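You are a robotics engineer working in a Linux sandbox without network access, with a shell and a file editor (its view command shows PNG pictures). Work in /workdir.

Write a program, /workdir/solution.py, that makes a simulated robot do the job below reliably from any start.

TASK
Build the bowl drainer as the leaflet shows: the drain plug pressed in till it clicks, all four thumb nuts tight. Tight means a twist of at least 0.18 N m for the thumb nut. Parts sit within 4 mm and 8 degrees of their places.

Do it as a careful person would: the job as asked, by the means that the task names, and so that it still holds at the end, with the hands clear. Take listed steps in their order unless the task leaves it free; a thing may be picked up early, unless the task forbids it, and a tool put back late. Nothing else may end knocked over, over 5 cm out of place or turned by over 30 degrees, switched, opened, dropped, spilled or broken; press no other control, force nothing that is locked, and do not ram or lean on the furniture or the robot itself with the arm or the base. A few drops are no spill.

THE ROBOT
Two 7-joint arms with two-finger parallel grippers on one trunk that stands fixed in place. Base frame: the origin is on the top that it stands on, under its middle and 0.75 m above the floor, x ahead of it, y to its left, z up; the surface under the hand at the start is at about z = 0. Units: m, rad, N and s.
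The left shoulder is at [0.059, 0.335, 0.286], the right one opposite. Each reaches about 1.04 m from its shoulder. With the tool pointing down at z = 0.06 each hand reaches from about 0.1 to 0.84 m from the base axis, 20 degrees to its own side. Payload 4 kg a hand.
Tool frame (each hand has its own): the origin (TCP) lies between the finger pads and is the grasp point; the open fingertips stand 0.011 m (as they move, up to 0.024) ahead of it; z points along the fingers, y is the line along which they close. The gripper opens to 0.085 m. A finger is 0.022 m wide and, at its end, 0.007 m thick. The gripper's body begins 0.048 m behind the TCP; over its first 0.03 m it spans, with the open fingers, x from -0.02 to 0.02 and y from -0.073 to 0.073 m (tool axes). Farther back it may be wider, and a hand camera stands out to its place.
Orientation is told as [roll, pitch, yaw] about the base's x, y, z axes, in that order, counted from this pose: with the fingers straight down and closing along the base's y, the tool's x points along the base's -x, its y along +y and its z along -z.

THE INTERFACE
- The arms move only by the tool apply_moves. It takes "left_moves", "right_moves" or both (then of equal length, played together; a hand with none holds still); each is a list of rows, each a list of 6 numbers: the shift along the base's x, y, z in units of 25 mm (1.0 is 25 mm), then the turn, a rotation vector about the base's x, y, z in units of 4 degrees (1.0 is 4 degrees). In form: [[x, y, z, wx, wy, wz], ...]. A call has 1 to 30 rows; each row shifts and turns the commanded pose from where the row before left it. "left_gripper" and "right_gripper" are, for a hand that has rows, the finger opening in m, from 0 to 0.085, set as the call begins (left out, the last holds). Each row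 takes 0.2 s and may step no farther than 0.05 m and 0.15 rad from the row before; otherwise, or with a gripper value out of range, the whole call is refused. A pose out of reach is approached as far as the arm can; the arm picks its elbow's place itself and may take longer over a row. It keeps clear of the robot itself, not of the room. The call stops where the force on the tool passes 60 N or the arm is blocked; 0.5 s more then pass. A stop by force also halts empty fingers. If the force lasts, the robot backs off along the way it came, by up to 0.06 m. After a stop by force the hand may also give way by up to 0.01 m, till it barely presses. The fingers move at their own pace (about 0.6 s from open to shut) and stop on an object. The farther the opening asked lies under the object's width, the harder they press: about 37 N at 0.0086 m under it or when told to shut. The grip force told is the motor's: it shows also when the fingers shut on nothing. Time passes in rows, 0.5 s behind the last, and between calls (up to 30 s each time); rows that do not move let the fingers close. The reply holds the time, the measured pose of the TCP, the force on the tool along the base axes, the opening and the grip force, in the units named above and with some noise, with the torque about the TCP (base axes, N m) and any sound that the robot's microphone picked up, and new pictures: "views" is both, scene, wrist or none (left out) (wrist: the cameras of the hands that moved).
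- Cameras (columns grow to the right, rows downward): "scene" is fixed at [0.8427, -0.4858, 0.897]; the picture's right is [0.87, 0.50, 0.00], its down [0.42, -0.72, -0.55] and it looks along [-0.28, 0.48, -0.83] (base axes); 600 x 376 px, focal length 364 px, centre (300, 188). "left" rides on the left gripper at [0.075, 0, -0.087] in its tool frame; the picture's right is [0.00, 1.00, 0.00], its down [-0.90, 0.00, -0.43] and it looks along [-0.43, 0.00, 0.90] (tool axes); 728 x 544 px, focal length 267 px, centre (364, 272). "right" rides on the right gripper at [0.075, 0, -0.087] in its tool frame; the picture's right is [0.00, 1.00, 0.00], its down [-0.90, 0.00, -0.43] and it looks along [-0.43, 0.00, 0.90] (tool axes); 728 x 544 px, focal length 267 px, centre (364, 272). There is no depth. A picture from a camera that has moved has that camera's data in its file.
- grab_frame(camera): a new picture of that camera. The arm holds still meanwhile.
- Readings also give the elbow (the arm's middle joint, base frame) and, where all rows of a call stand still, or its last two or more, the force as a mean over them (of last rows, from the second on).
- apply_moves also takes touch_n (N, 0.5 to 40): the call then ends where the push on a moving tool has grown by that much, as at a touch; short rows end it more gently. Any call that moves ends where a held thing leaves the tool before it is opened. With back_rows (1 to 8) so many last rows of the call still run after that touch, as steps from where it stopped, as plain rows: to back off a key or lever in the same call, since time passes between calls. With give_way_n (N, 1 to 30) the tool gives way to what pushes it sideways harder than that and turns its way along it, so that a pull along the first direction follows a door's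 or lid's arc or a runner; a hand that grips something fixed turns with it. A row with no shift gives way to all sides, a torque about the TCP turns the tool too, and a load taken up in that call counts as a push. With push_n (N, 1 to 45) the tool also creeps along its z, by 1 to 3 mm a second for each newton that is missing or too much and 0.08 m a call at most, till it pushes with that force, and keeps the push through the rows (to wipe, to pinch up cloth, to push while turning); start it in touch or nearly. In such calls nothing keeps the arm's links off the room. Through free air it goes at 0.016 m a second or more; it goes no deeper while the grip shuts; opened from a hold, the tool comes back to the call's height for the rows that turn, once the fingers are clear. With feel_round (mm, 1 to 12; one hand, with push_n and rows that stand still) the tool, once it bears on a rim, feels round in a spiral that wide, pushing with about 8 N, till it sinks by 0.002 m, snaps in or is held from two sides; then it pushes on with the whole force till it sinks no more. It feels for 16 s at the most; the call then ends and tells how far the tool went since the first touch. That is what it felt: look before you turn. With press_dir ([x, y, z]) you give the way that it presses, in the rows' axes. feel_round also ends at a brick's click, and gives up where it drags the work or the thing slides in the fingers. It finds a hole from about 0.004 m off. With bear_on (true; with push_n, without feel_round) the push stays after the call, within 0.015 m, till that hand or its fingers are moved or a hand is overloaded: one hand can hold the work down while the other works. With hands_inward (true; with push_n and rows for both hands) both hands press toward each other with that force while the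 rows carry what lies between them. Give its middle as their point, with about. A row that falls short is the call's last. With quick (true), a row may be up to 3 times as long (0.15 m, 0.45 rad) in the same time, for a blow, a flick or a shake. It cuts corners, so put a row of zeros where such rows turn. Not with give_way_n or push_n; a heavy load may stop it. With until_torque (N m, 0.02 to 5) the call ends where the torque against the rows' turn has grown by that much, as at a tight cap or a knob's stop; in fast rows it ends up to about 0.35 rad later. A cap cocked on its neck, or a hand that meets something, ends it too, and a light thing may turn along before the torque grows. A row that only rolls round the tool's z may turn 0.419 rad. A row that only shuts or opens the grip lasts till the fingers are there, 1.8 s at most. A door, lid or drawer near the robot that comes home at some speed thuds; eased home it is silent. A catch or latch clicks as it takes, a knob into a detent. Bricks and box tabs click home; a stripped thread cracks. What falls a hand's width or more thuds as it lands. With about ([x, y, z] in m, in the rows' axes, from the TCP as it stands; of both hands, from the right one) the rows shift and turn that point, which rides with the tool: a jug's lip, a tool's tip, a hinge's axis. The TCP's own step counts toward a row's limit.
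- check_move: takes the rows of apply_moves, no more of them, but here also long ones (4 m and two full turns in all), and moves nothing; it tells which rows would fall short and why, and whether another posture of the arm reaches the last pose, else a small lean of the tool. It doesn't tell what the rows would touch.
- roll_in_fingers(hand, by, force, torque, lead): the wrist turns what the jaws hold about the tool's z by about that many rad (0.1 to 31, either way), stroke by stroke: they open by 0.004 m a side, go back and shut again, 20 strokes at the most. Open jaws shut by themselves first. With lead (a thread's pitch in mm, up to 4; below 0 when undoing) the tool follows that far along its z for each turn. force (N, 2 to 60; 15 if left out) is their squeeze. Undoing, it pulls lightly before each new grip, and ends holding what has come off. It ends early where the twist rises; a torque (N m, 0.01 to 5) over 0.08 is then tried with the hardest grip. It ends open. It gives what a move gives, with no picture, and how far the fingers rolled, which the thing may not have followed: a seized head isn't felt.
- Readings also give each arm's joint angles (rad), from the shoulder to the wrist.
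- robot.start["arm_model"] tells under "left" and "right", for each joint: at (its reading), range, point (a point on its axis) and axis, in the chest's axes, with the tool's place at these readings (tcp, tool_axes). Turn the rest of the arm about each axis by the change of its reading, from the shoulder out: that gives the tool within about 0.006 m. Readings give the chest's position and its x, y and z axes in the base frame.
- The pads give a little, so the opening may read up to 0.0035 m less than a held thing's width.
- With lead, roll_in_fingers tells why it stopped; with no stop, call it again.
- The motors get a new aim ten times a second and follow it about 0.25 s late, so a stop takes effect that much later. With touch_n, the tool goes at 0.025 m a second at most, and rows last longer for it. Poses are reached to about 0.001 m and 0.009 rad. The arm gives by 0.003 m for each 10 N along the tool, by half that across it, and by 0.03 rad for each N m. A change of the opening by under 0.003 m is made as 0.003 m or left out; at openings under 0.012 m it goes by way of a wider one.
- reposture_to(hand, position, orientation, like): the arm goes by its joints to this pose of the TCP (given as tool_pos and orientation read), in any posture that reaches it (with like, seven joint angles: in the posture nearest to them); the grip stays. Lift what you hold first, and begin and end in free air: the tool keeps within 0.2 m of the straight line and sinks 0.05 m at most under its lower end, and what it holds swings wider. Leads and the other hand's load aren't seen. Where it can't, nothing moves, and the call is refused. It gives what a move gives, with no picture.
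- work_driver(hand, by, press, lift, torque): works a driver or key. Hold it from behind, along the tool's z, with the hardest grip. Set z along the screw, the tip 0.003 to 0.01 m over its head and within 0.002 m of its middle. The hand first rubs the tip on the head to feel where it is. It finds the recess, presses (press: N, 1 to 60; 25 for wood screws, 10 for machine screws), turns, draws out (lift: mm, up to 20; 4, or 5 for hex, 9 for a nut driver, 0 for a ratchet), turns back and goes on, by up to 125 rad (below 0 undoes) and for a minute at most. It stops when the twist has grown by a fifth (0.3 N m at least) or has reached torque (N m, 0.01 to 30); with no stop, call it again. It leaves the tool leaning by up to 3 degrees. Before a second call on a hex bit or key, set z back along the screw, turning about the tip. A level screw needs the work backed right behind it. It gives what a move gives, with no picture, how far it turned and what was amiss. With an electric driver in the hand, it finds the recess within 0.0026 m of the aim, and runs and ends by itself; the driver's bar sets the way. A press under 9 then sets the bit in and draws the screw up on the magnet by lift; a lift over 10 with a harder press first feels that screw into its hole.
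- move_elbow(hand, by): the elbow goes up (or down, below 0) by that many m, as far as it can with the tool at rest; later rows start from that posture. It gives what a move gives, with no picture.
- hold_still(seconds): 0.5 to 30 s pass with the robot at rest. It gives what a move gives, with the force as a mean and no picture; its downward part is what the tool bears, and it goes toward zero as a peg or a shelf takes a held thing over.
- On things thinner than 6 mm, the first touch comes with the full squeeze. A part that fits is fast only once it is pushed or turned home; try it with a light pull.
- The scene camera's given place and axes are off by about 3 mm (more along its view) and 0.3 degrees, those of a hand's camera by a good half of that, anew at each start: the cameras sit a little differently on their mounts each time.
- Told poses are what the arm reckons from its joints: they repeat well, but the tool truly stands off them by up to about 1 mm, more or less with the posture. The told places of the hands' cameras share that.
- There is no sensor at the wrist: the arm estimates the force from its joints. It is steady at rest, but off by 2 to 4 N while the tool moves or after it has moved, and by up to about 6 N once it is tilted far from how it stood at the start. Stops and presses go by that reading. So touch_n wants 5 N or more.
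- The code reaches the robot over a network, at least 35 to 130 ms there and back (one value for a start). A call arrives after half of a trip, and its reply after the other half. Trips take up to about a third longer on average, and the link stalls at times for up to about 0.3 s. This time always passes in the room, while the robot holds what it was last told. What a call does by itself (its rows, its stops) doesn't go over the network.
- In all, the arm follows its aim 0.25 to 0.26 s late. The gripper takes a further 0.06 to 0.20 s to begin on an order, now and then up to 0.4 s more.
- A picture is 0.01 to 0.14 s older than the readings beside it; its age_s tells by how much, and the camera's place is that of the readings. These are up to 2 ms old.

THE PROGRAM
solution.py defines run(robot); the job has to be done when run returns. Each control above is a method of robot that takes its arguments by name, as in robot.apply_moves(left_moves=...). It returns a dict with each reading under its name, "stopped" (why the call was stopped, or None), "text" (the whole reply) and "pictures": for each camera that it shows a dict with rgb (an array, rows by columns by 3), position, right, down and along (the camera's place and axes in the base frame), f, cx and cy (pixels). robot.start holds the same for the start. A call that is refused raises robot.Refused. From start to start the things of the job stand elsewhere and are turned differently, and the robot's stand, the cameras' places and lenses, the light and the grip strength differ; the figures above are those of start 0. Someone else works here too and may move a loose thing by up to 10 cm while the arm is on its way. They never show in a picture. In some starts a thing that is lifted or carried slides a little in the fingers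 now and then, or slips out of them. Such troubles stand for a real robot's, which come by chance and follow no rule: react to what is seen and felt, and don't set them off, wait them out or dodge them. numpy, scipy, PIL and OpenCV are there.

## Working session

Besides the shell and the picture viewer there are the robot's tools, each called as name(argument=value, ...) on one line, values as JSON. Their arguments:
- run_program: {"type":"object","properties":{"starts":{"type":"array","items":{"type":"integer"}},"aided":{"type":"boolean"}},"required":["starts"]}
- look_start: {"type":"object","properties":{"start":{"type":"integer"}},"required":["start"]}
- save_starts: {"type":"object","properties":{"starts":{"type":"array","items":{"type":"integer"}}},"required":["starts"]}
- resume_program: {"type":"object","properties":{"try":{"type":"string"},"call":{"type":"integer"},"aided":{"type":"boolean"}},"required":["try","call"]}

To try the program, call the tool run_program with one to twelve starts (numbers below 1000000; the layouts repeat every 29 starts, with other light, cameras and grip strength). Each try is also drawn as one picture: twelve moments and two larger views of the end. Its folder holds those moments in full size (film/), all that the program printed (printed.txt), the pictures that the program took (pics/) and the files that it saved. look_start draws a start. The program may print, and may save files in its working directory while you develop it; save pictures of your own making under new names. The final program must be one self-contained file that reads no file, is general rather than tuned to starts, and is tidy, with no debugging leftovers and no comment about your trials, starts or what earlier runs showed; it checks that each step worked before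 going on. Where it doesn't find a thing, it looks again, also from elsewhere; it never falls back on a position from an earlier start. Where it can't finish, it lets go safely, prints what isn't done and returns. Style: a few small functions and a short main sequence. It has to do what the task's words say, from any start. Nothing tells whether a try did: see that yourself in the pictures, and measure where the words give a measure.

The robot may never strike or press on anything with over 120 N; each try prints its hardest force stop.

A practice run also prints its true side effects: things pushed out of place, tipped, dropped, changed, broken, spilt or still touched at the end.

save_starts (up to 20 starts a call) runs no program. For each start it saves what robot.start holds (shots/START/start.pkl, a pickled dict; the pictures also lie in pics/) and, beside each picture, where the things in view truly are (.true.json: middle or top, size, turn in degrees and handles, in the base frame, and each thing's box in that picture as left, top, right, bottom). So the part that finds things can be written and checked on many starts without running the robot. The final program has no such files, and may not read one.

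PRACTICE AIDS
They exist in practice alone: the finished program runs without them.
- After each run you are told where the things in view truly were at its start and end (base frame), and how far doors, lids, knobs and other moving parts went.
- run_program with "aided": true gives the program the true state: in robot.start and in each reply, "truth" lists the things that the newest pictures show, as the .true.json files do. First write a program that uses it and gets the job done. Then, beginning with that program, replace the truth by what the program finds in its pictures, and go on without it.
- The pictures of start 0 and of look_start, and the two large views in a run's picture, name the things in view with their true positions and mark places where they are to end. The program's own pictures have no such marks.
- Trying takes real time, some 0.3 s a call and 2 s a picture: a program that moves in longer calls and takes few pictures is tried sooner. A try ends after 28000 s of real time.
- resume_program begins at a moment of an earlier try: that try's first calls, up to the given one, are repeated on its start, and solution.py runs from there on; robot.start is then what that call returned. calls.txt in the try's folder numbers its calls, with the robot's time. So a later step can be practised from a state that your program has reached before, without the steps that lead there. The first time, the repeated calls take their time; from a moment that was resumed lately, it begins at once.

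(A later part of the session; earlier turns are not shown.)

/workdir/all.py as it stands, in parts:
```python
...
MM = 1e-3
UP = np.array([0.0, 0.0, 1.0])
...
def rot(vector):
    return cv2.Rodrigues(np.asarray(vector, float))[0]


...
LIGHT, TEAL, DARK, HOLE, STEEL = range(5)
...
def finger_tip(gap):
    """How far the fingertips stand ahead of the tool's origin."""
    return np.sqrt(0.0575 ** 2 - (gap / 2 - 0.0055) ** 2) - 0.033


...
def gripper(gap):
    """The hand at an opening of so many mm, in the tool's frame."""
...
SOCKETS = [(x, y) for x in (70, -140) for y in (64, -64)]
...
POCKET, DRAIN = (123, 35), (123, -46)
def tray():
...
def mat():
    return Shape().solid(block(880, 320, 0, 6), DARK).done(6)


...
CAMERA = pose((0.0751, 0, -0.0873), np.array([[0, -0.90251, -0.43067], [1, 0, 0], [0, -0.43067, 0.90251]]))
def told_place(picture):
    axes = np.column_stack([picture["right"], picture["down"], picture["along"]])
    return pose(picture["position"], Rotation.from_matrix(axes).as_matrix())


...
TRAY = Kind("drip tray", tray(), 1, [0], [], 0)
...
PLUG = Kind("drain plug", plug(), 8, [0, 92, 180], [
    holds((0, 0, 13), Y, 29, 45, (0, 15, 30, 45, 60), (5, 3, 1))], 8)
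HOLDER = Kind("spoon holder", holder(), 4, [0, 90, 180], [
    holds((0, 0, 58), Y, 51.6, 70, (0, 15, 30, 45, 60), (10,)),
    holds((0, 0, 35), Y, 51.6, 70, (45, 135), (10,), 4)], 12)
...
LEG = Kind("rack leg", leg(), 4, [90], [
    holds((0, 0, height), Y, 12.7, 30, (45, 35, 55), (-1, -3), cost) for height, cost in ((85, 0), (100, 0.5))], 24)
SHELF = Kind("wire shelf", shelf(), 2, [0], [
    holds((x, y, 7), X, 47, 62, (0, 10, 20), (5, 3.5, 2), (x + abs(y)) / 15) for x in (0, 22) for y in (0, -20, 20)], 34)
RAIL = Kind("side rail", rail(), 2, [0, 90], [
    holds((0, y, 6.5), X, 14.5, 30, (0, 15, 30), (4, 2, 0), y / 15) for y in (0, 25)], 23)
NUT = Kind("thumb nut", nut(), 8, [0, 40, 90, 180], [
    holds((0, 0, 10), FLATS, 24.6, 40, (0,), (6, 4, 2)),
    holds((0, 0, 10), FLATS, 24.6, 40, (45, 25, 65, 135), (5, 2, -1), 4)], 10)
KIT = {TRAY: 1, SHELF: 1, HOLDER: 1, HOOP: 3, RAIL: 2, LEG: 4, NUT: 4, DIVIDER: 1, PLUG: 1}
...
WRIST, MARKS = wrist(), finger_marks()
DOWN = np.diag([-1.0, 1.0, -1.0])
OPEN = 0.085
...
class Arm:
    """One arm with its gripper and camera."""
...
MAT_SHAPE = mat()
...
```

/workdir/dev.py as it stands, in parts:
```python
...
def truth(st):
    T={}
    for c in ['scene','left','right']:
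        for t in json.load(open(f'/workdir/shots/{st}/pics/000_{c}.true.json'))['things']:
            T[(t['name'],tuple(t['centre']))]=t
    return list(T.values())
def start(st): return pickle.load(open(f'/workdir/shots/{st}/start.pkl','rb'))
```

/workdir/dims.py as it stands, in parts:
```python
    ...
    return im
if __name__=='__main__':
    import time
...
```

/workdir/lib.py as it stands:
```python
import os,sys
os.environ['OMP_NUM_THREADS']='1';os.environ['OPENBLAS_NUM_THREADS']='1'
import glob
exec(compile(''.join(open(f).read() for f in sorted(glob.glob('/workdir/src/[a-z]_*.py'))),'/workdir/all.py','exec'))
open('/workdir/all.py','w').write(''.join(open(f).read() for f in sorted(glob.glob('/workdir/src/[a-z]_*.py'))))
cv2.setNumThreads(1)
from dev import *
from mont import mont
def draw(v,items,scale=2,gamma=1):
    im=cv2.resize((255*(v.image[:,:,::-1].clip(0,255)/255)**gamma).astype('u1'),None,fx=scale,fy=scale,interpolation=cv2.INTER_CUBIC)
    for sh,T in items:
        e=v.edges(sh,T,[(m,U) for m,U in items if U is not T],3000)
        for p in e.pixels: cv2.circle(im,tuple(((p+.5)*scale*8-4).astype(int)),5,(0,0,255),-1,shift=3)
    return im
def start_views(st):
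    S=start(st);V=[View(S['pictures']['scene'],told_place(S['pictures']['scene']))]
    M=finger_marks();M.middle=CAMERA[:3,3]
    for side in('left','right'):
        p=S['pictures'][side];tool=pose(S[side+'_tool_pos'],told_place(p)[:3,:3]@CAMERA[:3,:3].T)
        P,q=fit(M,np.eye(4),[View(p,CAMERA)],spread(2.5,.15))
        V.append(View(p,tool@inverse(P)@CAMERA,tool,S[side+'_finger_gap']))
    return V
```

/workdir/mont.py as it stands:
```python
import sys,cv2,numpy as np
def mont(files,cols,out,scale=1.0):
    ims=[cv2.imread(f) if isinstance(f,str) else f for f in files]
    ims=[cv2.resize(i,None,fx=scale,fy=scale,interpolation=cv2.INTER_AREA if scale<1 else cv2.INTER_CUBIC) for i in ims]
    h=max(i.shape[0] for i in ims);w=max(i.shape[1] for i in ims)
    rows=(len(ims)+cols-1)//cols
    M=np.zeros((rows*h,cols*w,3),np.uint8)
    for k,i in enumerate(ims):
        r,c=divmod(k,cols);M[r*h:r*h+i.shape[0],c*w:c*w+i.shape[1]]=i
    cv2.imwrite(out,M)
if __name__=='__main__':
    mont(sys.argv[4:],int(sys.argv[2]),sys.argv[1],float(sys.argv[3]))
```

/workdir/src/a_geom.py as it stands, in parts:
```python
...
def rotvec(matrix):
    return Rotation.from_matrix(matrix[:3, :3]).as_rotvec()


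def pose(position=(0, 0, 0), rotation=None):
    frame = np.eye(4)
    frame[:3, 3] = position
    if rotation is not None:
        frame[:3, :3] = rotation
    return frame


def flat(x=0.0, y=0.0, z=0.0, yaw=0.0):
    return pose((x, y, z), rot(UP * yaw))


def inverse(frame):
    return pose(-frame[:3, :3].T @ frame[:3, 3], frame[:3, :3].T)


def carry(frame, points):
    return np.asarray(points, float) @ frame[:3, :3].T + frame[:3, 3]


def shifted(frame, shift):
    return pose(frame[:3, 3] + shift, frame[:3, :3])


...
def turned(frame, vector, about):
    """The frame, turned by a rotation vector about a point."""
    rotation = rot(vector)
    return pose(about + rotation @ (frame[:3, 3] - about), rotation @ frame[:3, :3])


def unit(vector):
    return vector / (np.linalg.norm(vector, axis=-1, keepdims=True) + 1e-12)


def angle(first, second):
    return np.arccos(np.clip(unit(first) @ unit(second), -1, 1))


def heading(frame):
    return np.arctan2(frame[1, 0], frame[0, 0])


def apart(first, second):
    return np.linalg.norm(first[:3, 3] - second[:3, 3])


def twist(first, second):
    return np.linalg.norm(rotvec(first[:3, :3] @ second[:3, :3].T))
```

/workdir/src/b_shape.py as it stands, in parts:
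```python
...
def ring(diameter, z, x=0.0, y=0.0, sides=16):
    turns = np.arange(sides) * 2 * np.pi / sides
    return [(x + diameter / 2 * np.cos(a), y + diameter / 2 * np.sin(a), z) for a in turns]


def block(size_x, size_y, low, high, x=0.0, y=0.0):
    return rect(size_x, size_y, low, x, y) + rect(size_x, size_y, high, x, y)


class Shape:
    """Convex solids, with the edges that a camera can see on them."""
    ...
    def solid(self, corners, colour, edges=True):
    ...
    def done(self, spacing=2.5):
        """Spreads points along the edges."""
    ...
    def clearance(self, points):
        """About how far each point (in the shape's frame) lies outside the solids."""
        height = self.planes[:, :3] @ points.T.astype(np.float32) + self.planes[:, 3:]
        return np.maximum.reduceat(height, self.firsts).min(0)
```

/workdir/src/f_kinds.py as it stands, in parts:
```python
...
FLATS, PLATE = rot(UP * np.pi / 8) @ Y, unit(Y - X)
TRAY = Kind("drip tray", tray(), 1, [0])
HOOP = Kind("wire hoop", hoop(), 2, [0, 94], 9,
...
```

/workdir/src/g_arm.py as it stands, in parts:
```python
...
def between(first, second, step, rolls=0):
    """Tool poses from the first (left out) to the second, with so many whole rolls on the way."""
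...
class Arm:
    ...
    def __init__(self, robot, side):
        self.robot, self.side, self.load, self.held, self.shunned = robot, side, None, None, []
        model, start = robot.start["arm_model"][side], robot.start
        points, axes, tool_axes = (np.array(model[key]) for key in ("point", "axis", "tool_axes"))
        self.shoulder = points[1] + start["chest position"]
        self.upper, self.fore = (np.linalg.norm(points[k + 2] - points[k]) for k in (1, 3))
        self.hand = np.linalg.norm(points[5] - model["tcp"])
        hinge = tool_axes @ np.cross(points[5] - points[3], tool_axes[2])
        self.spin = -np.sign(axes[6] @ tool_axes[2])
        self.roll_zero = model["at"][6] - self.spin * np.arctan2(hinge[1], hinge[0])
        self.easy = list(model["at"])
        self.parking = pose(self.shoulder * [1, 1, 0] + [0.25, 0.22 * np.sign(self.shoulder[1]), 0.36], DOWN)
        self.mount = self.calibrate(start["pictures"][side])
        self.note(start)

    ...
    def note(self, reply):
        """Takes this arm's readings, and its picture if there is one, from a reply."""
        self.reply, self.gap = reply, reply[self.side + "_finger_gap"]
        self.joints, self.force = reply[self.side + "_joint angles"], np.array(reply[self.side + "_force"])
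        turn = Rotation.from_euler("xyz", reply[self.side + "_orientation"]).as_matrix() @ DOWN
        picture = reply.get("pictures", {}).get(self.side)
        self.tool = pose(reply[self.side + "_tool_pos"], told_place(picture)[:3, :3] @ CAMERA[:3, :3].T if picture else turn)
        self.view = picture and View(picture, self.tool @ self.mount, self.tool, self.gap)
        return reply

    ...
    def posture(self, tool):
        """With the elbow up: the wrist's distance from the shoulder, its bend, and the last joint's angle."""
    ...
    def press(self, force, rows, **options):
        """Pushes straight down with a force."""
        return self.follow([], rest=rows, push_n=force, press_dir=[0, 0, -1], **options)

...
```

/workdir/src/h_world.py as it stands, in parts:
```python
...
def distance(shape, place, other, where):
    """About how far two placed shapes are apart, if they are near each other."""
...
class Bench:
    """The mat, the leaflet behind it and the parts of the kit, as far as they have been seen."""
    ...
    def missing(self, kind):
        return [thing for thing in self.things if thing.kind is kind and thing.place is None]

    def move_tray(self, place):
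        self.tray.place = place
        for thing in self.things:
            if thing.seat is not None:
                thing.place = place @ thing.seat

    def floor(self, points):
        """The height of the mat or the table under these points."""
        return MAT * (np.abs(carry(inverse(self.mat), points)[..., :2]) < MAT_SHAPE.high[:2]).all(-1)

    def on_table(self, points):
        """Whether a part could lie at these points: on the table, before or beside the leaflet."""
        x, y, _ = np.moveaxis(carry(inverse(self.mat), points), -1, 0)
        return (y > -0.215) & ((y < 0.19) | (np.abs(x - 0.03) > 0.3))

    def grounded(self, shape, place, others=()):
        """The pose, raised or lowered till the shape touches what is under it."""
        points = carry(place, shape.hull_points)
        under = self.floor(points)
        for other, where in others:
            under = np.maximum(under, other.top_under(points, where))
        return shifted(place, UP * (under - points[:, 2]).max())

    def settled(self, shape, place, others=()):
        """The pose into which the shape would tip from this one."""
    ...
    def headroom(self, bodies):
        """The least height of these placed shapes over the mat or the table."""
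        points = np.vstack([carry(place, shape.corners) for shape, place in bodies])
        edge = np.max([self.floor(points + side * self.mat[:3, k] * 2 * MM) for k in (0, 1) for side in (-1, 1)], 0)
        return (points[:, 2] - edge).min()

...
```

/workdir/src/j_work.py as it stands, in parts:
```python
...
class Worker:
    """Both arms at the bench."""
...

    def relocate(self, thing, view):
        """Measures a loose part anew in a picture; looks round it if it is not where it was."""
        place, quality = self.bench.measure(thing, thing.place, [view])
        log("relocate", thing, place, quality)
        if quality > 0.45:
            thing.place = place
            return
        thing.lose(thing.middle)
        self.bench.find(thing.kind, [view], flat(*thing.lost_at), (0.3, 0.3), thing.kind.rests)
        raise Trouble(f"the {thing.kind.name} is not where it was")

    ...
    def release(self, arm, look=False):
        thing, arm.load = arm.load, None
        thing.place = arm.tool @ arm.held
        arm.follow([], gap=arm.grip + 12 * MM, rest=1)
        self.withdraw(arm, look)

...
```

```bash
cd /workdir; cat > z_dev.py <<'E'


# ---------------------------------------------------------------- development hooks
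import time, pickle, os, traceback
REC = {"f": None, "t0": time.time(), "robot": None, "worker": None, "truth": {}}
np.set_printoptions(precision=1, suppress=True, linewidth=200)
def dump(*item):
    if REC["f"]: pickle.dump(item, REC["f"]); REC["f"].flush()
def slim(reply):
    r = dict(reply)
    r["pictures"] = {k: dict(p, rgb=cv2.imencode(".png", np.asarray(p["rgb"]))[1]) for k, p in reply.get("pictures", {}).items()}
    return r
def true_err(kind, place):
    c = [t for t in REC["truth"] if t["name"] == kind.name]
    if not c or place is None: return ""
    m = carry(place, kind.shape.middle); t = min(c, key=lambda t: np.linalg.norm(m - t["centre"]))
    return "err %s tilt %.0f/%s" % ((m - t["centre"]) / MM, np.degrees(angle(place[:3, 2], UP)), t["tilt"])
def delta(a, b, frame=np.eye(4)):
    return "d%s r%s" % ((a - b)[:3, 3] @ frame[:3, :3] / MM, np.degrees(rotvec(a[:3, :3] @ b[:3, :3].T) @ frame[:3, :3]))
def state():
    w = REC["worker"]
    return dict(mat=w.bench.mat, things=[(t.kind.name, t.place, t.seat) for t in w.bench.things],
                arms=[(a.mount, a.load and w.bench.things.index(a.load), a.held) for a in w.arms])
def log(tag, *a):
    w = REC["worker"]
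    if tag in ("relocate", "tray", "inspect"):
        thing, place, q = a
        print("  ", tag, thing.kind.name, "q%.2f" % q, delta(place, thing.place), true_err(thing.kind, place))
        dump(tag, w.bench.things.index(thing), place, q, state())
    elif tag == "load":
        arm, fits = a
        for place, q in fits:
            print("   load q%.2f" % q, delta(place, arm.tool @ arm.held, arm.tool), true_err(arm.load.kind, place))
        dump(tag, arm.side, fits, state())
    elif tag in ("lowered", "felt", "pressed", "rolled"):
        arm, home = a
        print("  ", tag, delta(arm.tool, home), "F", arm.force, "gap %.1f" % (arm.gap / MM))
    else:
        print("  ", tag, *a)
class Spy:
    def __init__(s, robot):
        s.r = robot; s.start = robot.start; s.Refused = robot.Refused; s.n = 0; s.last = time.time(); s.sim = 0; s.real = 0; s.pics = 0
        REC["truth"] = robot.start.get("truth", [])
        dump("start", slim(robot.start))
    def __getattr__(s, name):
        def call(**k):
            t = time.time(); think = t - s.last
            try: r = getattr(s.r, name)(**k)
            except s.Refused as e:
                print("REFUSED", name, {a: b for a, b in k.items() if "moves" not in a}, e); s.last = time.time(); raise
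            s.n += 1; s.last = time.time(); s.real += s.last - t; s.pics += len(r.get("pictures", {}))
            if r.get("pictures") and "truth" in r: REC["truth"] = r["truth"]
            known = ("time_s", "left_", "right_", "chest")
            extra = " | ".join(l for l in r["text"].split("\n") if l.strip() and not l.startswith(known) and ".png" not in l)
            print("#%d t%.1f [%.1f+%.1fs] %s" % (s.n, r.get("time_s", 0), think, s.last - t, name[:5]),
                  {a: (len(b) if "moves" in a else round(b, 4) if isinstance(b, float) else b) for a, b in k.items() if a not in ("like", "orientation", "position", "press_dir")}, r.get("stopped") or "", extra[:600])
            dump("call", s.n, name, k, slim(r))
            return r
        return call
_init = Worker.__init__
def _new_init(self, robot):
    REC["worker"] = self; _init(self, robot)
Worker.__init__ = _new_init
_survey = Worker.survey
def _new_survey(self):
    _survey(self)
    for t in self.bench.things:
        print("   found", t.kind.name, None if t.place is None else t.middle / MM)
    dump("survey", state())
Worker.survey = _new_survey
_fit_all = Worker.fit_all
def _new_fit_all(self, kind, seats):
    print("=====", kind.name, "real %.0f" % (time.time() - REC["t0"]), "call", self.robot.n)
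    dump("step", kind.name, self.robot.n, state())
    try: return _fit_all(self, kind, seats)
    except Exception:
        print(traceback.format_exc())
        if getattr(self.robot.r, "mock", 0): raise
        for arm in self.arms:
            if arm.load: self.release(arm)
        return seats
Worker.fit_all = _new_fit_all
_run = run
def run(robot):
    if not getattr(robot, "mock", 0): REC["f"] = open("rec.pkl", "wb")
    REC["t0"] = time.time(); spy = Spy(robot)
    try: _run(spy)
    finally: print("END real %.0f in calls %.0f calls %d pics %d" % (time.time() - REC["t0"], spy.real, spy.n, spy.pics))
E
cat > mock.py <<'E'
from lib import *
import lib,copy,time
exec(compile(open('/workdir/z_dev.py').read(),'/workdir/z_dev.py','exec'),lib.__dict__)
KINDS={k.name:k for k in KIT}
def S(): return Shape()
def look_solids(kind):
    sol=[(p,c,col) for p,c,col in kind.shape.solids]
    x=S()
    def hole(d,z0,z1,a=0,b=0): x.solid(ring(d,z0-.05,a,b)+ring(d,z1+.05,a,b),HOLE)
    if kind is TRAY:
        for s in SOCKETS: x.solid(block(13.2,13.2,29,30.05,*s),HOLE)
        hole(19,19,19.5,*DRAIN)
    if kind is SHELF:
        for a in(105,-105):
            for b in(64,-64): hole(7,0,11.3,a,b)
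    if kind is RAIL:
        for b in(64,-64): hole(7.4,0,12.9,0,b)
    if kind is NUT:
        hole(6.4,0,15.8);sol=sol[1:]
        for k in range(8): x.solid([tuple(carry(flat(yaw=k*np.pi/4),(a,b,z))) for a,b in((0,0),(10.7,-4.43),(12.9,-1.3),(12.9,1.3),(10.7,4.43)) for z in(4.5,15.8)],TEAL)
    if kind is HOLDER:
        sol=[];x.solid(block(51,51,0,3),TEAL)
        for s in(-1,1): x.solid(block(51.6,2.9,0,69.5,0,s*24.35),TEAL).solid(block(2.9,51.6,0,69.5,s*24.35),TEAL)
    return sol+x.solids
LOOK={k:look_solids(k) for k in KIT}
COL={LIGHT:(190,190,188),TEAL:(20,125,125),DARK:(38,38,42),HOLE:(25,25,28),STEEL:(150,150,160),9:(58,58,66),8:(170,178,195)}
def render(frame,pic,bodies,rng):
    H,W=pic['rgb'].shape[:2];f=pic['f'];c=np.array([pic['cx'],pic['cy']])-.5
    zb=np.full((H,W),9,'f4');im=np.full((H,W,3),110,'f4');back=inverse(frame);sun=unit(np.array([.3,.5,.8]))
    for solids,T in bodies:
        M=back@T
        for planes,corners,col in solids:
            P=carry(M,corners)
            if P[:,2].max()<.01: continue
            if P[:,2].min()<.01: u0,v0,u1,v1=0,0,W,H
            else:
                q=P[:,:2]/P[:,2:]*f+c;u0,v0=np.maximum(np.floor(q.min(0)).astype(int),0);u1,v1=np.minimum(np.ceil(q.max(0)).astype(int)+1,(W,H))
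            if u1<=u0 or v1<=v0: continue
            n=(planes[:,:3]@M[:3,:3].T).astype('f4');d=(planes[:,3]-n@M[:3,3]).astype('f4')
            x=((np.arange(u0,u1)-c[0])/f).astype('f4')[None];y=((np.arange(v0,v1)-c[1])/f).astype('f4')[:,None]
            near=np.zeros((v1-v0,u1-u0),'f4');far=near+9;idx=np.zeros(near.shape,'u1')
            for k in range(len(n)):
                r=n[k,0]*x+(n[k,1]*y+n[k,2]);t=-d[k]/np.where(r==0,1e-9,r)
                m=(r<0)&(t>near);near[m]=t[m];idx[m]=k;far=np.where(r>0,np.minimum(far,t),far)
            hit=(near<far)&(near>0.005)&(near<zb[v0:v1,u0:u1]);zb[v0:v1,u0:u1][hit]=near[hit]
            nw=planes[:,:3]@T[:3,:3].T;sh=.62+.25*nw@sun+.15*nw[:,2]
            im[v0:v1,u0:u1][hit]=(sh[:,None]*np.array(COL[col]))[idx[hit]]
    return np.clip(cv2.GaussianBlur(im,(0,0),.7)+rng.normal(size=(H,W,1))*1.5,0,255).astype('u1')
def true_bench(st,rng):
    B=Bench();tr=truth(st);t=[t for t in tr if t['name']=='drip tray'][0]
    B.mat=flat(*t['centre'][:2],0,np.radians(t['yaw']))@flat(0,-.06)
    for t in tr:
        k=KINDS[t['name']];th=B.missing(k)[0];yaw=np.radians(t['yaw'])
        rest=k.rests[0] if t['tilt']<25 else min(k.rests,key=lambda r:abs(np.degrees(np.arccos(r[2,2]))-t['tilt']))
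        if k is LEG: yaw+=np.pi
        if k is NUT and 25<t['tilt']<60:
            x,y,_=carry(inverse(B.mat),t['centre']);yaw=heading(B.mat)+(np.pi/2*np.sign(y) if abs(abs(y)-.16)<abs(abs(x)-.44) else np.pi*(x<0))
            rest=pose(rotation=rot(Y*np.radians(t['tilt'])));rest=shifted(rest,-carry(rest,k.shape.middle))@flat(yaw=rng.uniform(0,1))
        T=B.grounded(k.shape,flat(*t['centre'][:2],0,yaw)@rest)
        th.place=B.settled(k.shape,T) if 3<t['tilt']<25 else T
    for k in KIT:
        for th in B.missing(k):
            while 1:
                T=B.mat@flat(rng.uniform(.1,.42),rng.uniform(-.14,.1),0,rng.uniform(0,6))@k.rests[0]
                if B.clearance([(k.shape,T)])>.012: th.place=T;break
    return B
class Refused(Exception): pass
class Mock:
    mock=1;Refused=Refused
    def __init__(s,st,trouble=''):
        s.rng=np.random.default_rng(st);s.B=true_bench(st,s.rng);s.S=start(st);s.t=0;s.hits=[];s.trouble=trouble;s.done=set()
        class R: start=s.S
        s.A={d:Arm(R,d) for d in('left','right')}
        for a in s.A.values(): a.gap=a.ask=OPEN;a.q=a.joints[6];a.mount=CAMERA;a.fine=a.posture(a.tool)[2]
        s.start=s.reply(['left','right','scene']);s.start['arm_model']=s.S['arm_model']
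    def place(s,th):
        for a in s.A.values():
            if a.load is th: return a.tool@a.held
        return th.place
    def reply(s,cams=(),stopped=None,text=''):
        r=dict(stopped=stopped,text=text,time_s=s.t,pictures={});r['chest position']=s.S['chest position']
        for d,a in s.A.items():
            r[d+'_tool_pos']=a.tool[:3,3].round(4).tolist();r[d+'_orientation']=Rotation.from_matrix(a.tool[:3,:3]@DOWN).as_euler('xyz').round(3).tolist()
            r[d+'_force']=[0,0,0];r[d+'_finger_gap']=a.gap;r[d+'_joint angles']=[0]*6+[a.q]
        for d in cams:
            p=dict(s.S['pictures'][d]);F=told_place(p) if d=='scene' else s.A[d].tool@CAMERA
            bodies=[(LOOK[t.kind],s.place(t)) for t in s.B.things]+[([(a,b,9) for a,b,_ in MAT_SHAPE.solids],s.B.mat),
                ([(a,b,8) for a,b,_ in S().solid(block(1600,1000,-30,0,0,295),0).solids+S().solid([(x,y,z) for x in(-200,200) for y,z in((215,0),(365,265),(370,0))],0).solids],s.B.mat)]
            bodies+=[(gripper(round(a.gap/MM)).solids,a.tool) for a in s.A.values()]
            p.update(rgb=render(F,p,bodies,s.rng),position=F[:3,3],right=F[:3,0],down=F[:3,1],along=F[:3,2]);r['pictures'][d]=p
            if os.environ.get('PICS'): cv2.imwrite('v/m%03d.png'%getattr(s,'np',0),p['rgb'][:,:,::-1]);s.np=getattr(s,'np',0)+1
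        r['truth']=[dict(name=t.kind.name,centre=carry(s.place(t),t.shape.middle),tilt=round(np.degrees(angle(s.place(t)[:3,2],UP)))) for t in s.B.things]
        return r
    def column(s,th,T):
        for kind,seats in LEAFLET_STEPS:
            for seat in seats if kind is th.kind else []:
                for tw in kind.twins:
                    G=s.B.tray.place@seat@tw;d=(T-G)[:3,3]
                    if np.hypot(*d[:2])<1.6*MM and (twist(T,G)<.06 or kind in(NUT,PLUG) and T[2,2]>.995): return G,seat@tw
        return None,None
    def blocked(s,a,tool):
        hand=[(gripper(round(a.gap/MM)),tool),(WRIST,tool)]
        if s.B.headroom(hand)<-.5*MM and min(carry(tool,hand[0][0].corners)[:,2]-s.B.floor(carry(tool,hand[0][0].corners)))<-.5*MM: return 'hand-ground'
        for th in s.B.things:
            if th.place is not None:
                for sh,T in hand:
                    if np.linalg.norm(carry(T,sh.middle)-th.middle)<sh.radius+th.shape.radius and distance(sh,T,th.shape,th.place)<-1.5*MM: return 'hand-'+th.kind.name
        if a.load:
            T=tool@a.held;G,_=s.column(a.load,T)
            if G is not None: return 'seat' if T[2,3]<G[2,3]+(5*MM if a.load.kind is NUT else 0) else None
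            if s.B.grounded(a.load.shape,T)[2,3]>T[2,3]+.5*MM: return 'load-ground'
            if s.B.clearance([(a.load.shape,T)])<-.5*MM: return 'load-thing'
    def grip(s,a,ask):
        a.ask=ask
        if a.load:
            if ask>a.gap:
                th=a.load;T=a.tool@a.held;a.load=None;G,seat=s.column(th,T);a.gap=ask
                if G is not None and T[2,3]-G[2,3]<th.kind.entry: th.place,th.seat=G,seat
                else:
                    th.place=s.B.settled(th.shape,T,s.B.bodies(th))
                    if T[2,3]-th.place[2,3]>4*MM: s.hits.append('dropped %s %.0f'%(th.kind.name,(T[2,3]-th.place[2,3])/MM))
            return
        if ask<a.gap:
            for th in s.B.things[1:]:
                if th.place is None: continue
                P=carry(inverse(a.tool)@th.place,np.vstack([th.shape.points,th.shape.corners]));tip=finger_tip(ask+9*MM)
                P=P[(np.abs(P[:,0])<.011)&(P[:,2]<tip)&(P[:,2]>tip-.037)&(np.abs(P[:,1])<a.gap/2+.002)]
                if len(P) and np.ptp(P[:,1])>ask:
                    a.load=th;a.held=shifted(inverse(a.tool)@th.place,-Y*(P[:,1].max()+P[:,1].min())/2);a.gap=np.ptp(P[:,1])-MM;th.place=th.seat=None;return
        a.gap=ask
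    def disturb(s,a,speed):
        if 'move' in s.trouble and not a.load and speed>.01:
            for th in s.B.things:
                if th.kind not in s.done and th.seat is None and th.place is not None and np.linalg.norm(th.middle-a.tool[:3,3])<.12 and s.rng.random()<.3:
                    for _ in range(20):
                        T=shifted(th.place,rot(UP*s.rng.uniform(0,7))@X*s.rng.uniform(.03,.1))
                        if th.kind is not TRAY: T=s.B.settled(th.shape,T)
                        if s.B.clearance([(th.shape,T)],[th])>.004 and s.B.on_table(T[:3,3]):
                            print('** moved',th.kind.name,(T-th.place)[:3,3]/MM);s.B.move_tray(T) if th.kind is TRAY else setattr(th,'place',T);s.done.add(th.kind);break
        if a.load and speed>.012 and a.load not in s.done and s.rng.random()<.03:
            th=a.load
            if 'drop' in s.trouble and s.rng.random()<.5:
                s.done.add(th)
                for k in range(100):
                    T=s.B.grounded(th.shape,flat(*(a.tool[:2,3]+s.rng.normal(size=2)*(.02+.002*k)),0,s.rng.uniform(0,7))@th.kind.rests[s.rng.integers(len(th.kind.rests))])
                    T=s.B.settled(th.shape,T)
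                    if s.B.clearance([(th.shape,T)])>.002 and s.B.on_table(T[:3,3]): break
                print('** dropped',th.kind.name,T[:3,3]/MM,T[2,2]);th.place=T;a.load=None;a.gap=a.ask;return 'the held thing left the tool'
            if 'slide' in s.trouble:
                s.done.add(th);a.held=shifted(turned(a.held,Y*s.rng.normal()*.08,np.array([0,0,.018])),a.tool[2,:3]*[1,0,1]*-.003);print('** slid',th.kind.name)
    def apply_moves(s,left_moves=None,right_moves=None,left_gripper=None,right_gripper=None,views=None,touch_n=None,push_n=None,press_dir=None,feel_round=None,**k):
        d='left' if left_moves else 'right';a=s.A[d];rows=np.array(left_moves or right_moves);g=left_gripper if d=='left' else right_gripper
        if not 1<=len(rows)<=30 or np.linalg.norm(rows[:,:3],axis=1).max()*.025>.05 or np.linalg.norm(rows[:,3:],axis=1).max()*np.radians(4)>.15: raise Refused('row too long')
        if g is not None: s.grip(a,g);s.t+=.5
        stopped=None;text='';s.t+=.6
        if push_n:
            rows=np.tile([0,0,-.04,0,0,0],(60,1));s.t-=10;touch_n=1
        for row in rows:
            goal=pose(a.tool[:3,3]+row[:3]*.025,rot(np.radians(row[3:]*4))@a.tool[:3,:3]);step=apart(goal,a.tool)
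            s.t+=max(.2,step/.025 if touch_n else 0)
            dist,bend,roll=a.posture(goal);q=a.fine+(roll-a.fine+np.pi)%(2*np.pi)-np.pi
            if dist>.732 or bend>2.03 or abs(q)>3.5: text='row fell short %.2f %.2f %.2f'%(dist,bend,q);s.hits.append(text);break
            for tool in between(a.tool,goal,MM if touch_n and goal[2,3]<a.tool[2,3] and s.blocked(a,goal) else .02) if step>1e-5 or twist(goal,a.tool)>1e-4 else []:
                why=s.blocked(a,tool)
                if why and not(tool[2,3]>a.tool[2,3]+.5*apart(tool,a.tool) and s.blocked(a,a.tool)):
                    if why not in('seat','load-ground') or not touch_n: s.hits.append(why+('(touch)' if touch_n else ''));print('** HIT',why)
                    if touch_n: stopped='touch';break
                a.tool=tool
            a.fine=q;a.q=float(np.clip(q,-3.05,3.05))
            stopped=stopped or s.disturb(a,step)
            if stopped: break
        if push_n: stopped=None;text='a click' if a.load and s.column(a.load,a.tool@a.held)[0] is not None else ''
        return s.reply([d] if views else [],stopped,text)
    def reposture_to(s,hand,position,orientation,like):
        a=s.A[hand];a.tool=pose(position,Rotation.from_euler('xyz',orientation).as_matrix()@DOWN);a.q=a.fine=a.posture(a.tool)[2];s.t+=4;return s.reply()
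    def roll_in_fingers(s,hand,by,**k):
        a=s.A[hand];s.t+=20
        if a.load:
            G,_=s.column(a.load,a.tool@a.held)
            if G is not None: a.tool=shifted(a.tool,UP*(G-a.tool@a.held)[2,3])
            s.grip(a,a.gap+.008)
        return s.reply(text='it is tight')
    def hold_still(s,seconds): s.t+=seconds;return s.reply()
if __name__=='__main__':
    for st in map(int,sys.argv[1:]):
        m=Mock(st,os.environ.get('T',''));t=time.time();lib.run(m)
        print('RESULT',st,'sim %.0f real %.0f'%(m.t,time.time()-t),'unseated',[t.kind.name for t in m.B.things[1:] if t.seat is None],'hits',collections.Counter(m.hits),flush=True)
E
cat >> lib.py <<'E'
def log(*a): print(*a)
E
(timeout 560 python3 mock.py 0 > v/m0.txt 2>&1 &  timeout 560 python3 mock.py 2 > v/m2.txt 2>&1; wait); head -150 v/m0.txt | cut -c1-220; tail -5 v/m0.txt v/m2.txt
```

```text
#1 t6.6 [1.5+0.1s] apply {'left_moves': 30}  
#2 t11.0 [0.0+0.1s] apply {'left_moves': 19}  
#3 t18.1 [0.1+0.1s] apply {'right_moves': 30, 'right_gripper': 0.085}  
#4 t21.8 [0.0+0.5s] apply {'right_moves': 13, 'right_gripper': 0.085, 'views': 'wrist'}  
#5 t24.7 [0.1+0.4s] apply {'right_moves': 9, 'right_gripper': 0.085, 'views': 'wrist'}  
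#6 t28.0 [0.1+0.5s] apply {'right_moves': 11, 'right_gripper': 0.085, 'views': 'wrist'}  
#7 t31.1 [0.1+0.5s] apply {'right_moves': 10, 'right_gripper': 0.085, 'views': 'wrist'}  
#8 t34.4 [0.1+0.4s] apply {'right_moves': 11, 'right_gripper': 0.085, 'views': 'wrist'}  
#9 t39.6 [0.1+0.1s] apply {'right_moves': 23}  
#10 t46.7 [0.1+0.1s] apply {'left_moves': 30, 'left_gripper': 0.085}  
#11 t51.2 [0.0+0.4s] apply {'left_moves': 17, 'left_gripper': 0.085, 'views': 'wrist'}  
#12 t54.5 [0.1+1.0s] apply {'left_moves': 11, 'left_gripper': 0.085, 'views': 'wrist'}  
#13 t57.6 [0.1+0.7s] apply {'left_moves': 10, 'left_gripper': 0.085, 'views': 'wrist'}  
   find drip tray [(0.66, 0.67, [462, 0, 21], 0), (0.47, 0.46, [462, -70, 21], 0), (0.4, 0.24, [462, 19, 21], 0), (0.4, 0.23, [460, -279, 21], 0)]
   find wire shelf [(0.85, 0.92, [452, -310, 12], 0), (0.72, 0.73, [451, -288, 12], 0), (0.71, 0.76, [453, -332, 12], 0), (0.67, 0.71, [454, -354, 12], 0)]
   find spoon holder [(0.59, 0.86, [527, 230, 41], 0), (0.33, 0.25, [418, 277, 41], 0), (0.33, 0.26, [423, 225, 41], 0)]
   find wire hoop [(0.68, 0.84, [417, 255, 40], 0), (0.65, 0.86, [417, 305, 40], 0), (0.62, 0.85, [417, 205, 40], 0), (0.49, 0.09, [623, -340, 39], 0), (0.49, 0.19, [575, -366, 40], 0), (0.49, 0.21, [573, -346, 40], 0), 
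   find rack leg [(0.85, 0.83, [642, -128, 12], 90), (0.85, 0.9, [622, -333, 12], 90), (0.84, 0.59, [645, -158, 12], 90), (0.84, 0.92, [594, -128, 13], 90), (0.84, 0.93, [572, -333, 13], 90), (0.83, 0.67, [597, -158, 13]
   find side rail [(0.75, 0.91, [594, 70, 12], 0), (0.61, 0.73, [678, 309, 12], 0), (0.46, 0.37, [676, 349, 13], 0), (0.45, 0.35, [675, 360, 12], 0), (0.42, 0.28, [355, -365, 12], 0), (0.41, 0.26, [443, 447, 13], 0)]
   find thumb nut [(0.72, 0.91, [597, 304, 14], 0), (0.69, 0.86, [581, 350, 14], 0), (0.66, 0.83, [663, 99, 14], 0), (0.65, 0.82, [466, 399, 14], 0)]
   find cross divider [(0.57, 0.87, [513, 298, 48], 0), (0.44, 0.13, [384, -205, 48], 0), (0.44, 0.12, [385, -254, 48], 0), (0.43, 0.14, [387, -2, 63], 13)]
   find drain plug [(0.59, 0.85, [533, 378, 15], 0), (0.38, 0.19, [414, -412, 15], 0), (0.37, 0.14, [564, 86, 15], 0), (0.37, 0.19, [662, -148, 15], 0)]
   found drip tray [462.   -0.1  21.1]
   found wire shelf [ 452.1 -309.9   11.9]
   found spoon holder [527.  230.   40.8]
   found wire hoop [417.2 255.1  40.1]
   found wire hoop [417.1 205.2  39.9]
   found wire hoop [417.1 305.1  40.2]
   found rack leg [ 642.5 -127.9   12.2]
   found rack leg [ 622.3 -332.9   12.2]
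   found rack leg [ 594.1 -128.    12.6]
   found rack leg [ 572.  -333.    12.7]
   found side rail [678.  309.   12.4]
   found side rail [594.1  69.9  12.4]
   found thumb nut [466.3 399.3  14. ]
   found thumb nut [663.2  99.1  13.8]
   found thumb nut [581.1 350.2  13.9]
   found thumb nut [597.3 303.8  14. ]
   found cross divider [513.1 298.   48.1]
   found drain plug [533.  378.   15.1]
===== wire hoop real 29 call 13
   plan wire hoop 3.87 left 
#14 t62.9 [23.3+0.6s] apply {'left_moves': 21, 'left_gripper': 0.085, 'views': 'wrist'}  
   relocate wire hoop q0.86 d[-0.2 -0.  -0.4] r[ 0.1 -0.1  0.1] err [-0.2  0.  -0.1] tilt 0/0
#15 t64.2 [0.1+0.0s] apply {'left_moves': 1, 'left_gripper': 0.03}  
#16 t68.2 [0.0+0.1s] apply {'left_moves': 17, 'touch_n': 9}  
#17 t69.5 [0.0+0.0s] apply {'left_moves': 1, 'left_gripper': 0.0048}  
#18 t73.9 [0.1+0.5s] apply {'left_moves': 19, 'views': 'wrist'}  
   load q0.86 d[-0.2  0.   0.3] r[ 0.  -0.4 -0.1] err [-0.1 -0.  -0.3] tilt 0/0
   load q0.81 d[-0.5  0.1  0.8] r[-0.  -0.7 -0.1] err [-0.4 -0.  -0.8] tilt 1/0
   tray drip tray q0.67 d[-0.   0.1 -0. ] r[-0.  0.  0.] err [-0.  -0.   0.1] tilt 0/0
#19 t74.9 [0.3+0.0s] apply {'left_moves': 2}  
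#20 t76.9 [0.0+0.1s] apply {'left_moves': 7, 'touch_n': 7} touch 
   lowered d[-0.1 -0.  -0.4] r[ 0. -0.  0.] F [0 0 0] gap 12.8
#21 t67.7 [0.0+0.0s] apply {'left_moves': 6, 'push_n': 20}  a click
   pressed d[-0.1 -0.  -0.4] r[ 0. -0.  0.] F [0 0 0] gap 12.8
#22 t69.0 [0.0+0.0s] apply {'left_moves': 1, 'left_gripper': 0.0248}  
#23 t70.4 [0.0+0.3s] apply {'left_moves': 4, 'views': 'wrist'}  
   tray drip tray q0.67 d[-0.  -0.1  0. ] r[ 0.  0. -0.] err [-0.  -0.1  0.1] tilt 0/0
   inspect wire hoop q0.84 d[-0.6  0.  -0.8] r[0.  0.6 0.1] err [-0.4 -0.  -0.7] tilt 1/0
   plan wire hoop 3.91 left 
#24 t73.9 [1.0+0.4s] apply {'left_moves': 12, 'left_gripper': 0.085, 'views': 'wrist'}  
   relocate wire hoop q0.86 d[ 0.  -0.2  0.3] r[ 0.   0.1 -0.1] err [0.2 0.  0.3] tilt 0/0
#25 t75.2 [0.1+0.0s] apply {'left_moves': 1, 'left_gripper': 0.03}  
#26 t79.2 [0.0+0.1s] apply {'left_moves': 17, 'touch_n': 9}  
#27 t80.5 [0.0+0.0s] apply {'left_moves': 1, 'left_gripper': 0.0048}  
#28 t84.7 [0.1+0.5s] apply {'left_moves': 18, 'views': 'wrist'}  
   load q0.83 d[-0.1  0.1  0.4] r[ 0.1 -0.  -0.1] err [ 0.1 -0.1 -0.1] tilt 0/0
   load q0.79 d[-0.5  0.1  1. ] r[ 0.1 -0.4 -0.2] err [-0.2 -0.1 -0.6] tilt 0/0
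   tray drip tray q0.67 d[ 0.  0. -0.] r[-0.  0. -0.] err [ 0.  -0.   0.1] tilt 0/0
#29 t85.7 [0.3+0.0s] apply {'left_moves': 2}  
#30 t87.5 [0.0+0.1s] apply {'left_moves': 6, 'touch_n': 7} touch 
   lowered d[0.1 0.1 0.3] r[ 0.  0. -0.] F [0 0 0] gap 12.8
#31 t78.3 [0.0+0.0s] apply {'left_moves': 6, 'push_n': 20}  a click
   pressed d[0.1 0.1 0.3] r[ 0.  0. -0.] F [0 0 0] gap 12.8
#32 t79.6 [0.0+0.0s] apply {'left_moves': 1, 'left_gripper': 0.0248}  
#33 t81.6 [0.0+0.5s] apply {'left_moves': 7, 'views': 'wrist'}  
   tray drip tray q0.68 d[0. 0. 0.] r[-0. -0.  0.] err [ 0.1 -0.   0.1] tilt 0/0
   inspect wire hoop q0.84 d[-1.2  0.  -2. ] r[-0.   0.9  0.2] err [-0.6  0.  -1.9] tilt 1/0
   plan wire hoop 1.41 left 
#34 t85.7 [0.4+1.1s] apply {'left_moves': 15, 'left_gripper': 0.085, 'views': 'wrist'}  
   relocate wire hoop q0.85 d[ 0.  -0.1  0. ] r[-0.1  0.   0.1] err [0.2 0.  0.2] tilt 0/0
#35 t87.0 [0.1+0.0s] apply {'left_moves': 1, 'left_gripper': 0.03}  
#36 t88.8 [0.0+0.1s] apply {'left_moves': 6, 'touch_n': 9}  
#37 t90.1 [0.0+0.0s] apply {'left_moves': 1, 'left_gripper': 0.0048}  
#38 t94.7 [0.1+0.5s] apply {'left_moves': 20, 'views': 'wrist'}  
   load q0.86 d[-0.3  0.1  0.6] r[ 0.1 -0.  -0. ] err [-0.2 -0.1 -0.3] tilt 0/0
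   load q0.81 d[-0.9  0.2  1.7] r[ 0.  -0.6 -0.2] err [-0.7 -0.2 -1.2] tilt 1/0
   tray drip tray q0.68 d[-0.1 -0.   0. ] r[-0.  0. -0.] err [-0.  -0.   0.1] tilt 0/0
#39 t95.9 [0.3+0.0s] apply {'left_moves': 3}  
#40 t97.9 [0.0+0.1s] apply {'left_moves': 7, 'touch_n': 7} touch 
   lowered d[ 0.   0.  -0.3] r[-0. -0. -0.] F [0 0 0] gap 12.9
#41 t88.7 [0.0+0.0s] apply {'left_moves': 6, 'push_n': 20}  a click
   pressed d[ 0.   0.  -0.3] r[-0. -0. -0.] F [0 0 0] gap 12.9
#42 t90.0 [0.0+0.0s] apply {'left_moves': 1, 'left_gripper': 0.0249}  
#43 t92.0 [0.0+0.5s] apply {'left_moves': 7, 'views': 'wrist'}  
   tray drip tray q0.64 d[0.1 0.  0. ] r[ 0. -0.  0.] err [ 0.  -0.   0.1] tilt 0/0
   inspect wire hoop q0.85 d[-1.   0.  -1.6] r[0.  1.2 0.1] err [-0.3  0.  -1.5] tilt 1/0
===== drain plug real 39 call 43
   plan drain plug 0.04 left 
#44 t96.5 [0.5+0.6s] apply {'left_moves': 17, 'left_gripper': 0.085, 'views': 'wrist'}  
   relocate drain plug q0.84 d[-0.  -0.  -0.2] r[ 0.  -0.  -0.6] err [-0.  -0.  -0.1] tilt 0/0
#45 t97.8 [0.1+0.0s] apply {'left_moves': 1, 'left_gripper': 0.045}  
#46 t101.4 [0.0+0.1s] apply {'left_moves': 15, 'touch_n': 9}  
#47 t102.7 [0.0+0.0s] apply {'left_moves': 1, 'left_gripper': 0.02}  
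#48 t107.5 [0.1+0.8s] apply {'left_moves': 21, 'views': 'wrist'}  
   load q0.73 d[-0.3 -0.   0.5] r[ 0.1 -0.2 -0. ] err [-0.3  0.3 -0.6] tilt 0/0
   load q0.69 d[-1.2 -0.   1.4] r[ 0.1 -0.9 -0. ] err [-0.8  0.8 -1.5] tilt 1/0
   tray drip tray q0.65 d[-0.  -0.  -0.1] r[ 0. -0.  0.] err [ 0. -0.  0.] tilt 0/0
#49 t108.5 [0.2+0.0s] apply {'left_moves': 2}  
#50 t110.3 [0.0+0.1s] apply {'left_moves': 6, 'touch_n': 7} touch 
   lowered d[ 0.  -0.  -0.2] r[-0.  -0.1  0. ] F [0 0 0] gap 28.0
#51 t101.1 [0.0+0.0s] apply {'left_moves': 6, 'push_n': 32}  a click
   pressed d[ 0.  -0.  -0.7] r[-0.  -0.1  0. ] F [0 0 0] gap 28.0
#52 t102.4 [0.0+0.0s] apply {'left_moves': 1, 'left_gripper': 0.04}  
#53 t103.6 [0.0+0.7s] apply {'left_moves': 3, 'views': 'wrist'}  
   tray drip tray q0.66 d[ 0.  0. -0.] r[ 0. -0. -0.] err [ 0.1  0.  -0. ] tilt 0/0
   inspect drain plug q0.94 d[-0.6  0.6 -1.6] r[ 0.3  0.2 -0.2] err [-0.6  0.6 -1.6] tilt 0/0
===== spoon holder real 42 call 53
   plan spoon holder 0.09 left 
#54 t107.1 [0.4+0.5s] apply {'left_moves': 12, 'left_gripper': 0.085, 'views': 'wrist'}  
   relocate spoon holder q0.88 d[ 0.  -0.2  0.1] r[-0.  -0.  -0.1] err [ 0.  -0.2  0.2] tilt 0/0
#55 t108.4 [0.1+0.0s] apply {'left_moves': 1, 'left_gripper': 0.07}  
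#56 t110.8 [0.0+0.1s] apply {'left_moves': 9, 'touch_n': 9}  
#57 t112.1 [0.0+0.0s] apply {'left_moves': 1, 'left_gripper': 0.0426}  
#58 t116.7 [0.1+0.4s] apply {'left_moves': 20, 'views': 'wrist'}  
   load q0.88 d[-0.5 -0.   0.5] r[-0.  -0.1 -0. ] err [-0.3  0.1 -0.3] tilt 0/0
   load q0.82 d[-0.6 -0.   0.5] r[-0.  -0.1 -0. ] err [-0.3  0.1 -0.4] tilt 0/0
   tray drip tray q0.76 d[-0.1  0.1  0.2] r[ 0. -0. -0.] err [-0.1  0.1  0.2] tilt 0/0
#59 t118.7 [0.2+0.3s] apply {'left_moves': 7, 'touch_n': 9, 'views': 'wrist'}  
   load q0.88 d[-0.   0.   0.1] r[-0. -0. -0.] err [-0.4 -0.  -0.3] tilt 0/0
   load q0.82 d[-0.1  0.1  0.1] r[-0.1 -0.  -0. ] err [-0.4 -0.  -0.4] tilt 0/0
   tray drip tray q0.72 d[ 0.  -0.1  0.1] r[-0. -0. -0.] err [-0.   0.1  0.3] tilt 0/0
#60 t119.5 [0.3+0.0s] apply {'left_moves': 1}  
#61 t121.7 [0.0+0.1s] apply {'left_moves': 8, 'touch_n': 7} touch 
   lowered d[-0.  -0.  -0.3] r[-0.  0. -0.] F [0 0 0] gap 50.6
#62 t112.5 [0.0+0.0s] apply {'left_moves': 6, 'push_n': 20}  a click
   pressed d[-0.  -0.  -0.3] r[-0.  0. -0.] F [0 0 0] gap 50.6
#63 t113.8 [0.0+0.0s] apply {'left_moves': 1, 'left_gripper': 0.0626}  
#64 t115.4 [0.0+0.3s] apply {'left_moves': 5, 'views': 'wrist'}  
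   tray drip tray q0.79 d[-0.   0.1  0. ] r[0.1 0.1 0. ] err [-0.   0.1  0.4] tilt 0/0
   inspect spoon holder q0.88 d[-0.7 -0.1 -0.8] r[-0.1  0.4  0. ] err [-0.5  0.  -0.2] tilt 0/0
===== cross divider real 45 call 64
   plan cross divider 0.09 left 
#65 t118.5 [0.3+0.5s] apply {'left_moves': 10, 'left_gripper': 0.085, 'views': 'wrist'}  
   relocate cross divider q0.91 d[-0.1 -0.2  0. ] r[-0.1  0.1 -0. ] err [ 0.1 -0.1  0.3] tilt 0/0
#66 t119.8 [0.1+0.0s] apply {'left_moves': 1, 'left_gripper': 0.016}  
#67 t120.8 [0.0+0.0s] apply {'left_moves': 2, 'touch_n': 9}  
#68 t122.1 [0.0+0.0s] apply {'left_moves': 1, 'left_gripper': 0.0}  
#69 t125.5 [0.1+0.4s] apply {'left_moves': 14, 'views': 'wrist'}  tail: option used in invalid context -- 5
```

```bash
cd /workdir; for f in v/m0.txt v/m2.txt; do grep -E "plan|Trying|HIT|=====|RESULT|END|short|Error|Trace|found.*None" $f | cut -c1-250; done
```

```text
===== wire hoop real 29 call 13
   plan wire hoop 3.87 left 
   plan wire hoop 3.91 left 
   plan wire hoop 1.41 left 
===== drain plug real 39 call 43
   plan drain plug 0.04 left 
===== spoon holder real 42 call 53
   plan spoon holder 0.09 left 
===== cross divider real 45 call 64
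   plan cross divider 0.09 left 
===== rack leg real 48 call 74
   plan rack leg 1.1 left 
   plan rack leg 1.12 left 
   plan rack leg 1.45 right 
   plan rack leg 1.16 right 
** HIT load-thing
** HIT load-thing
** HIT load-thing
** HIT load-thing
** HIT load-thing
** HIT load-thing
** HIT load-thing
** HIT load-thing
** HIT load-thing
Trying again: the rack leg does not go in
   plan rack leg 1.37 right 
Trying again: the fingers missed the rack leg
   plan rack leg 2.29 left 
Trying again: the fingers missed the rack leg
   plan rack leg 2.68 left 
Trying again: the fingers missed the rack leg
   plan rack leg 5.45 right 
Trying again: the fingers missed the rack leg
   plan rack leg 5.81 right 
Trying again: the fingers missed the rack leg
   plan rack leg 6.15 left 
Trying again: the fingers missed the rack leg
   plan rack leg 6.5 left 
Trying again: the fingers missed the rack leg
   plan rack leg 9.45 right 
Trying again: the fingers missed the rack leg
   plan rack leg 9.81 right 
Trying again: the fingers missed the rack leg
   plan rack leg 10.04 left 
Trying again: the fingers missed the rack leg
   plan rack leg 10.4 left 
Trying again: the fingers missed the rack leg
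   plan rack leg 13.45 right 
Trying again: the fingers missed the rack leg
   plan rack leg 11.48 right 
Trying again: the fingers missed the rack leg
   plan rack leg 13.91 left 
Trying again: the fingers missed the rack leg
   plan rack leg 12.16 left 
Trying again: the fingers missed the rack leg
   plan rack leg 15.03 right 
Trying again: the fingers missed the rack leg
   plan rack leg 15.65 left 
Trying again: the fingers missed the rack leg
   plan rack leg 14.78 left 
Trying again: the fingers missed the rack leg
   plan rack leg 14.68 right 
Trying again: the fingers missed the rack leg
   plan rack leg 16.13 right 
Trying again: the fingers missed the rack leg
   plan rack leg 18.67 right 
Trying again: the fingers missed the rack leg
===== wire shelf real 137 call 290
   plan wire shelf 0.96 right 
===== side rail real 140 call 300
   plan side rail 0.39 left 
** HIT hand-wire shelf
Trying again: the fingers missed the side rail
   plan side rail 0.1 left 
   plan side rail 0.46 left 
** HIT hand-side rail
Trying again: the fingers missed the side rail
   plan side rail 1.03 right 
** HIT hand-side rail
Trying again: the fingers missed the side rail
   plan side rail 0.79 right 
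** HIT hand-side rail
Trying again: the fingers missed the side rail
   plan side rail 1.5 right 
** HIT hand-wire shelf
Trying again: the fingers missed the side rail
   plan side rail 1.41 right 
** HIT hand-wire shelf
Trying again: the fingers missed the side rail
   plan side rail 1.89 right 
** HIT hand-wire shelf
Trying again: the fingers missed the side rail
   plan side rail 1.68 left 
===== thumb nut real 151 call 356
   plan thumb nut 0.01 left 
   plan thumb nut 0.02 left 
   plan thumb nut 0.03 left 
   plan thumb nut 2.12 left 
END real 160 in calls 61 calls 403 pics 91
RESULT 0 sim 1017 real 160 unseated ['rack leg'] hits Counter({'load-thing(touch)': 9, 'hand-wire shelf(touch)': 4, 'hand-side rail(touch)': 3})
===== wire hoop real 29 call 13
   plan wire hoop 3.82 left 
   plan wire hoop 3.59 left 
   plan wire hoop 1.48 left 
===== drain plug real 40 call 44
   plan drain plug 0.03 left 
===== spoon holder real 43 call 54
   plan spoon holder 1.21 left 
===== cross divider real 47 call 65
   plan cross divider 0.08 left 
===== rack leg real 49 call 75
   plan rack leg 1.1 left 
   plan rack leg 1.11 left 
   plan rack leg 1.44 right 
   plan rack leg 1.15 right 
** HIT load-thing
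** HIT load-thing
** HIT load-thing
** HIT load-thing
** HIT load-thing
** HIT load-thing
** HIT load-thing
** HIT load-thing
** HIT load-thing
Trying again: the rack leg does not go in
   plan rack leg 1.38 right 
Trying again: the fingers missed the rack leg
   plan rack leg 3.57 left 
Trying again: the fingers missed the rack leg
   plan rack leg 5.13 left 
Trying again: the fingers missed the rack leg
   plan rack leg 5.45 right 
Trying again: the fingers missed the rack leg
   plan rack leg 5.81 right 
Trying again: the fingers missed the rack leg
   plan rack leg 8.22 left 
Trying again: the fingers missed the rack leg
   plan rack leg 9.13 left 
Trying again: the fingers missed the rack leg
   plan rack leg 9.45 right 
Trying again: the fingers missed the rack leg
   plan rack leg 9.81 right 
Trying again: the fingers missed the rack leg
   plan rack leg 12.64 left 
Trying again: the rack leg lies otherwise than it seemed
   plan rack leg 10.9 left 
Trying again: the fingers missed the rack leg
   plan rack leg 11.72 left 
Trying again: the fingers missed the rack leg
   plan rack leg 13.46 right 
Trying again: the fingers missed the rack leg
   plan rack leg 14.57 right 
Trying again: the fingers missed the rack leg
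   plan rack leg 11.98 left 
Trying again: the fingers missed the rack leg
   plan rack leg 16.21 left 
Trying again: the fingers missed the rack leg
   plan rack leg 13.54 left 
Trying again: the fingers missed the rack leg
   plan rack leg 18.44 right 
Trying again: the fingers missed the rack leg
   plan rack leg 19.94 right 
Trying again: the fingers missed the rack leg
   plan rack leg 17.12 left 
Trying again: the rack leg lies otherwise than it seemed
   plan rack leg 18.91 left 
Trying again: the fingers missed the rack leg
===== wire shelf real 141 call 277
   plan wire shelf 1.44 right 
===== side rail real 145 call 289
   plan side rail 0.06 right 
** HIT hand-wire shelf
Trying again: the fingers missed the side rail
   plan side rail 0.12 right 
** HIT hand-wire shelf
Trying again: the fingers missed the side rail
   plan side rail 0.39 left 
** HIT hand-wire shelf
Trying again: the fingers missed the side rail
   plan side rail 0.13 left 
** HIT hand-wire shelf
Trying again: the fingers missed the side rail
   plan side rail 0.42 left 
   plan side rail 1.38 left 
===== thumb nut real 156 call 329
   plan thumb nut 0.02 left 
   plan thumb nut 0.02 left 
   plan thumb nut 0.45 left 
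   plan thumb nut 1.38 right 
END real 163 in calls 61 calls 379 pics 88
RESULT 2 sim 937 real 163 unseated ['rack leg'] hits Counter({'load-thing(touch)': 9, 'hand-wire shelf(touch)': 4})
```

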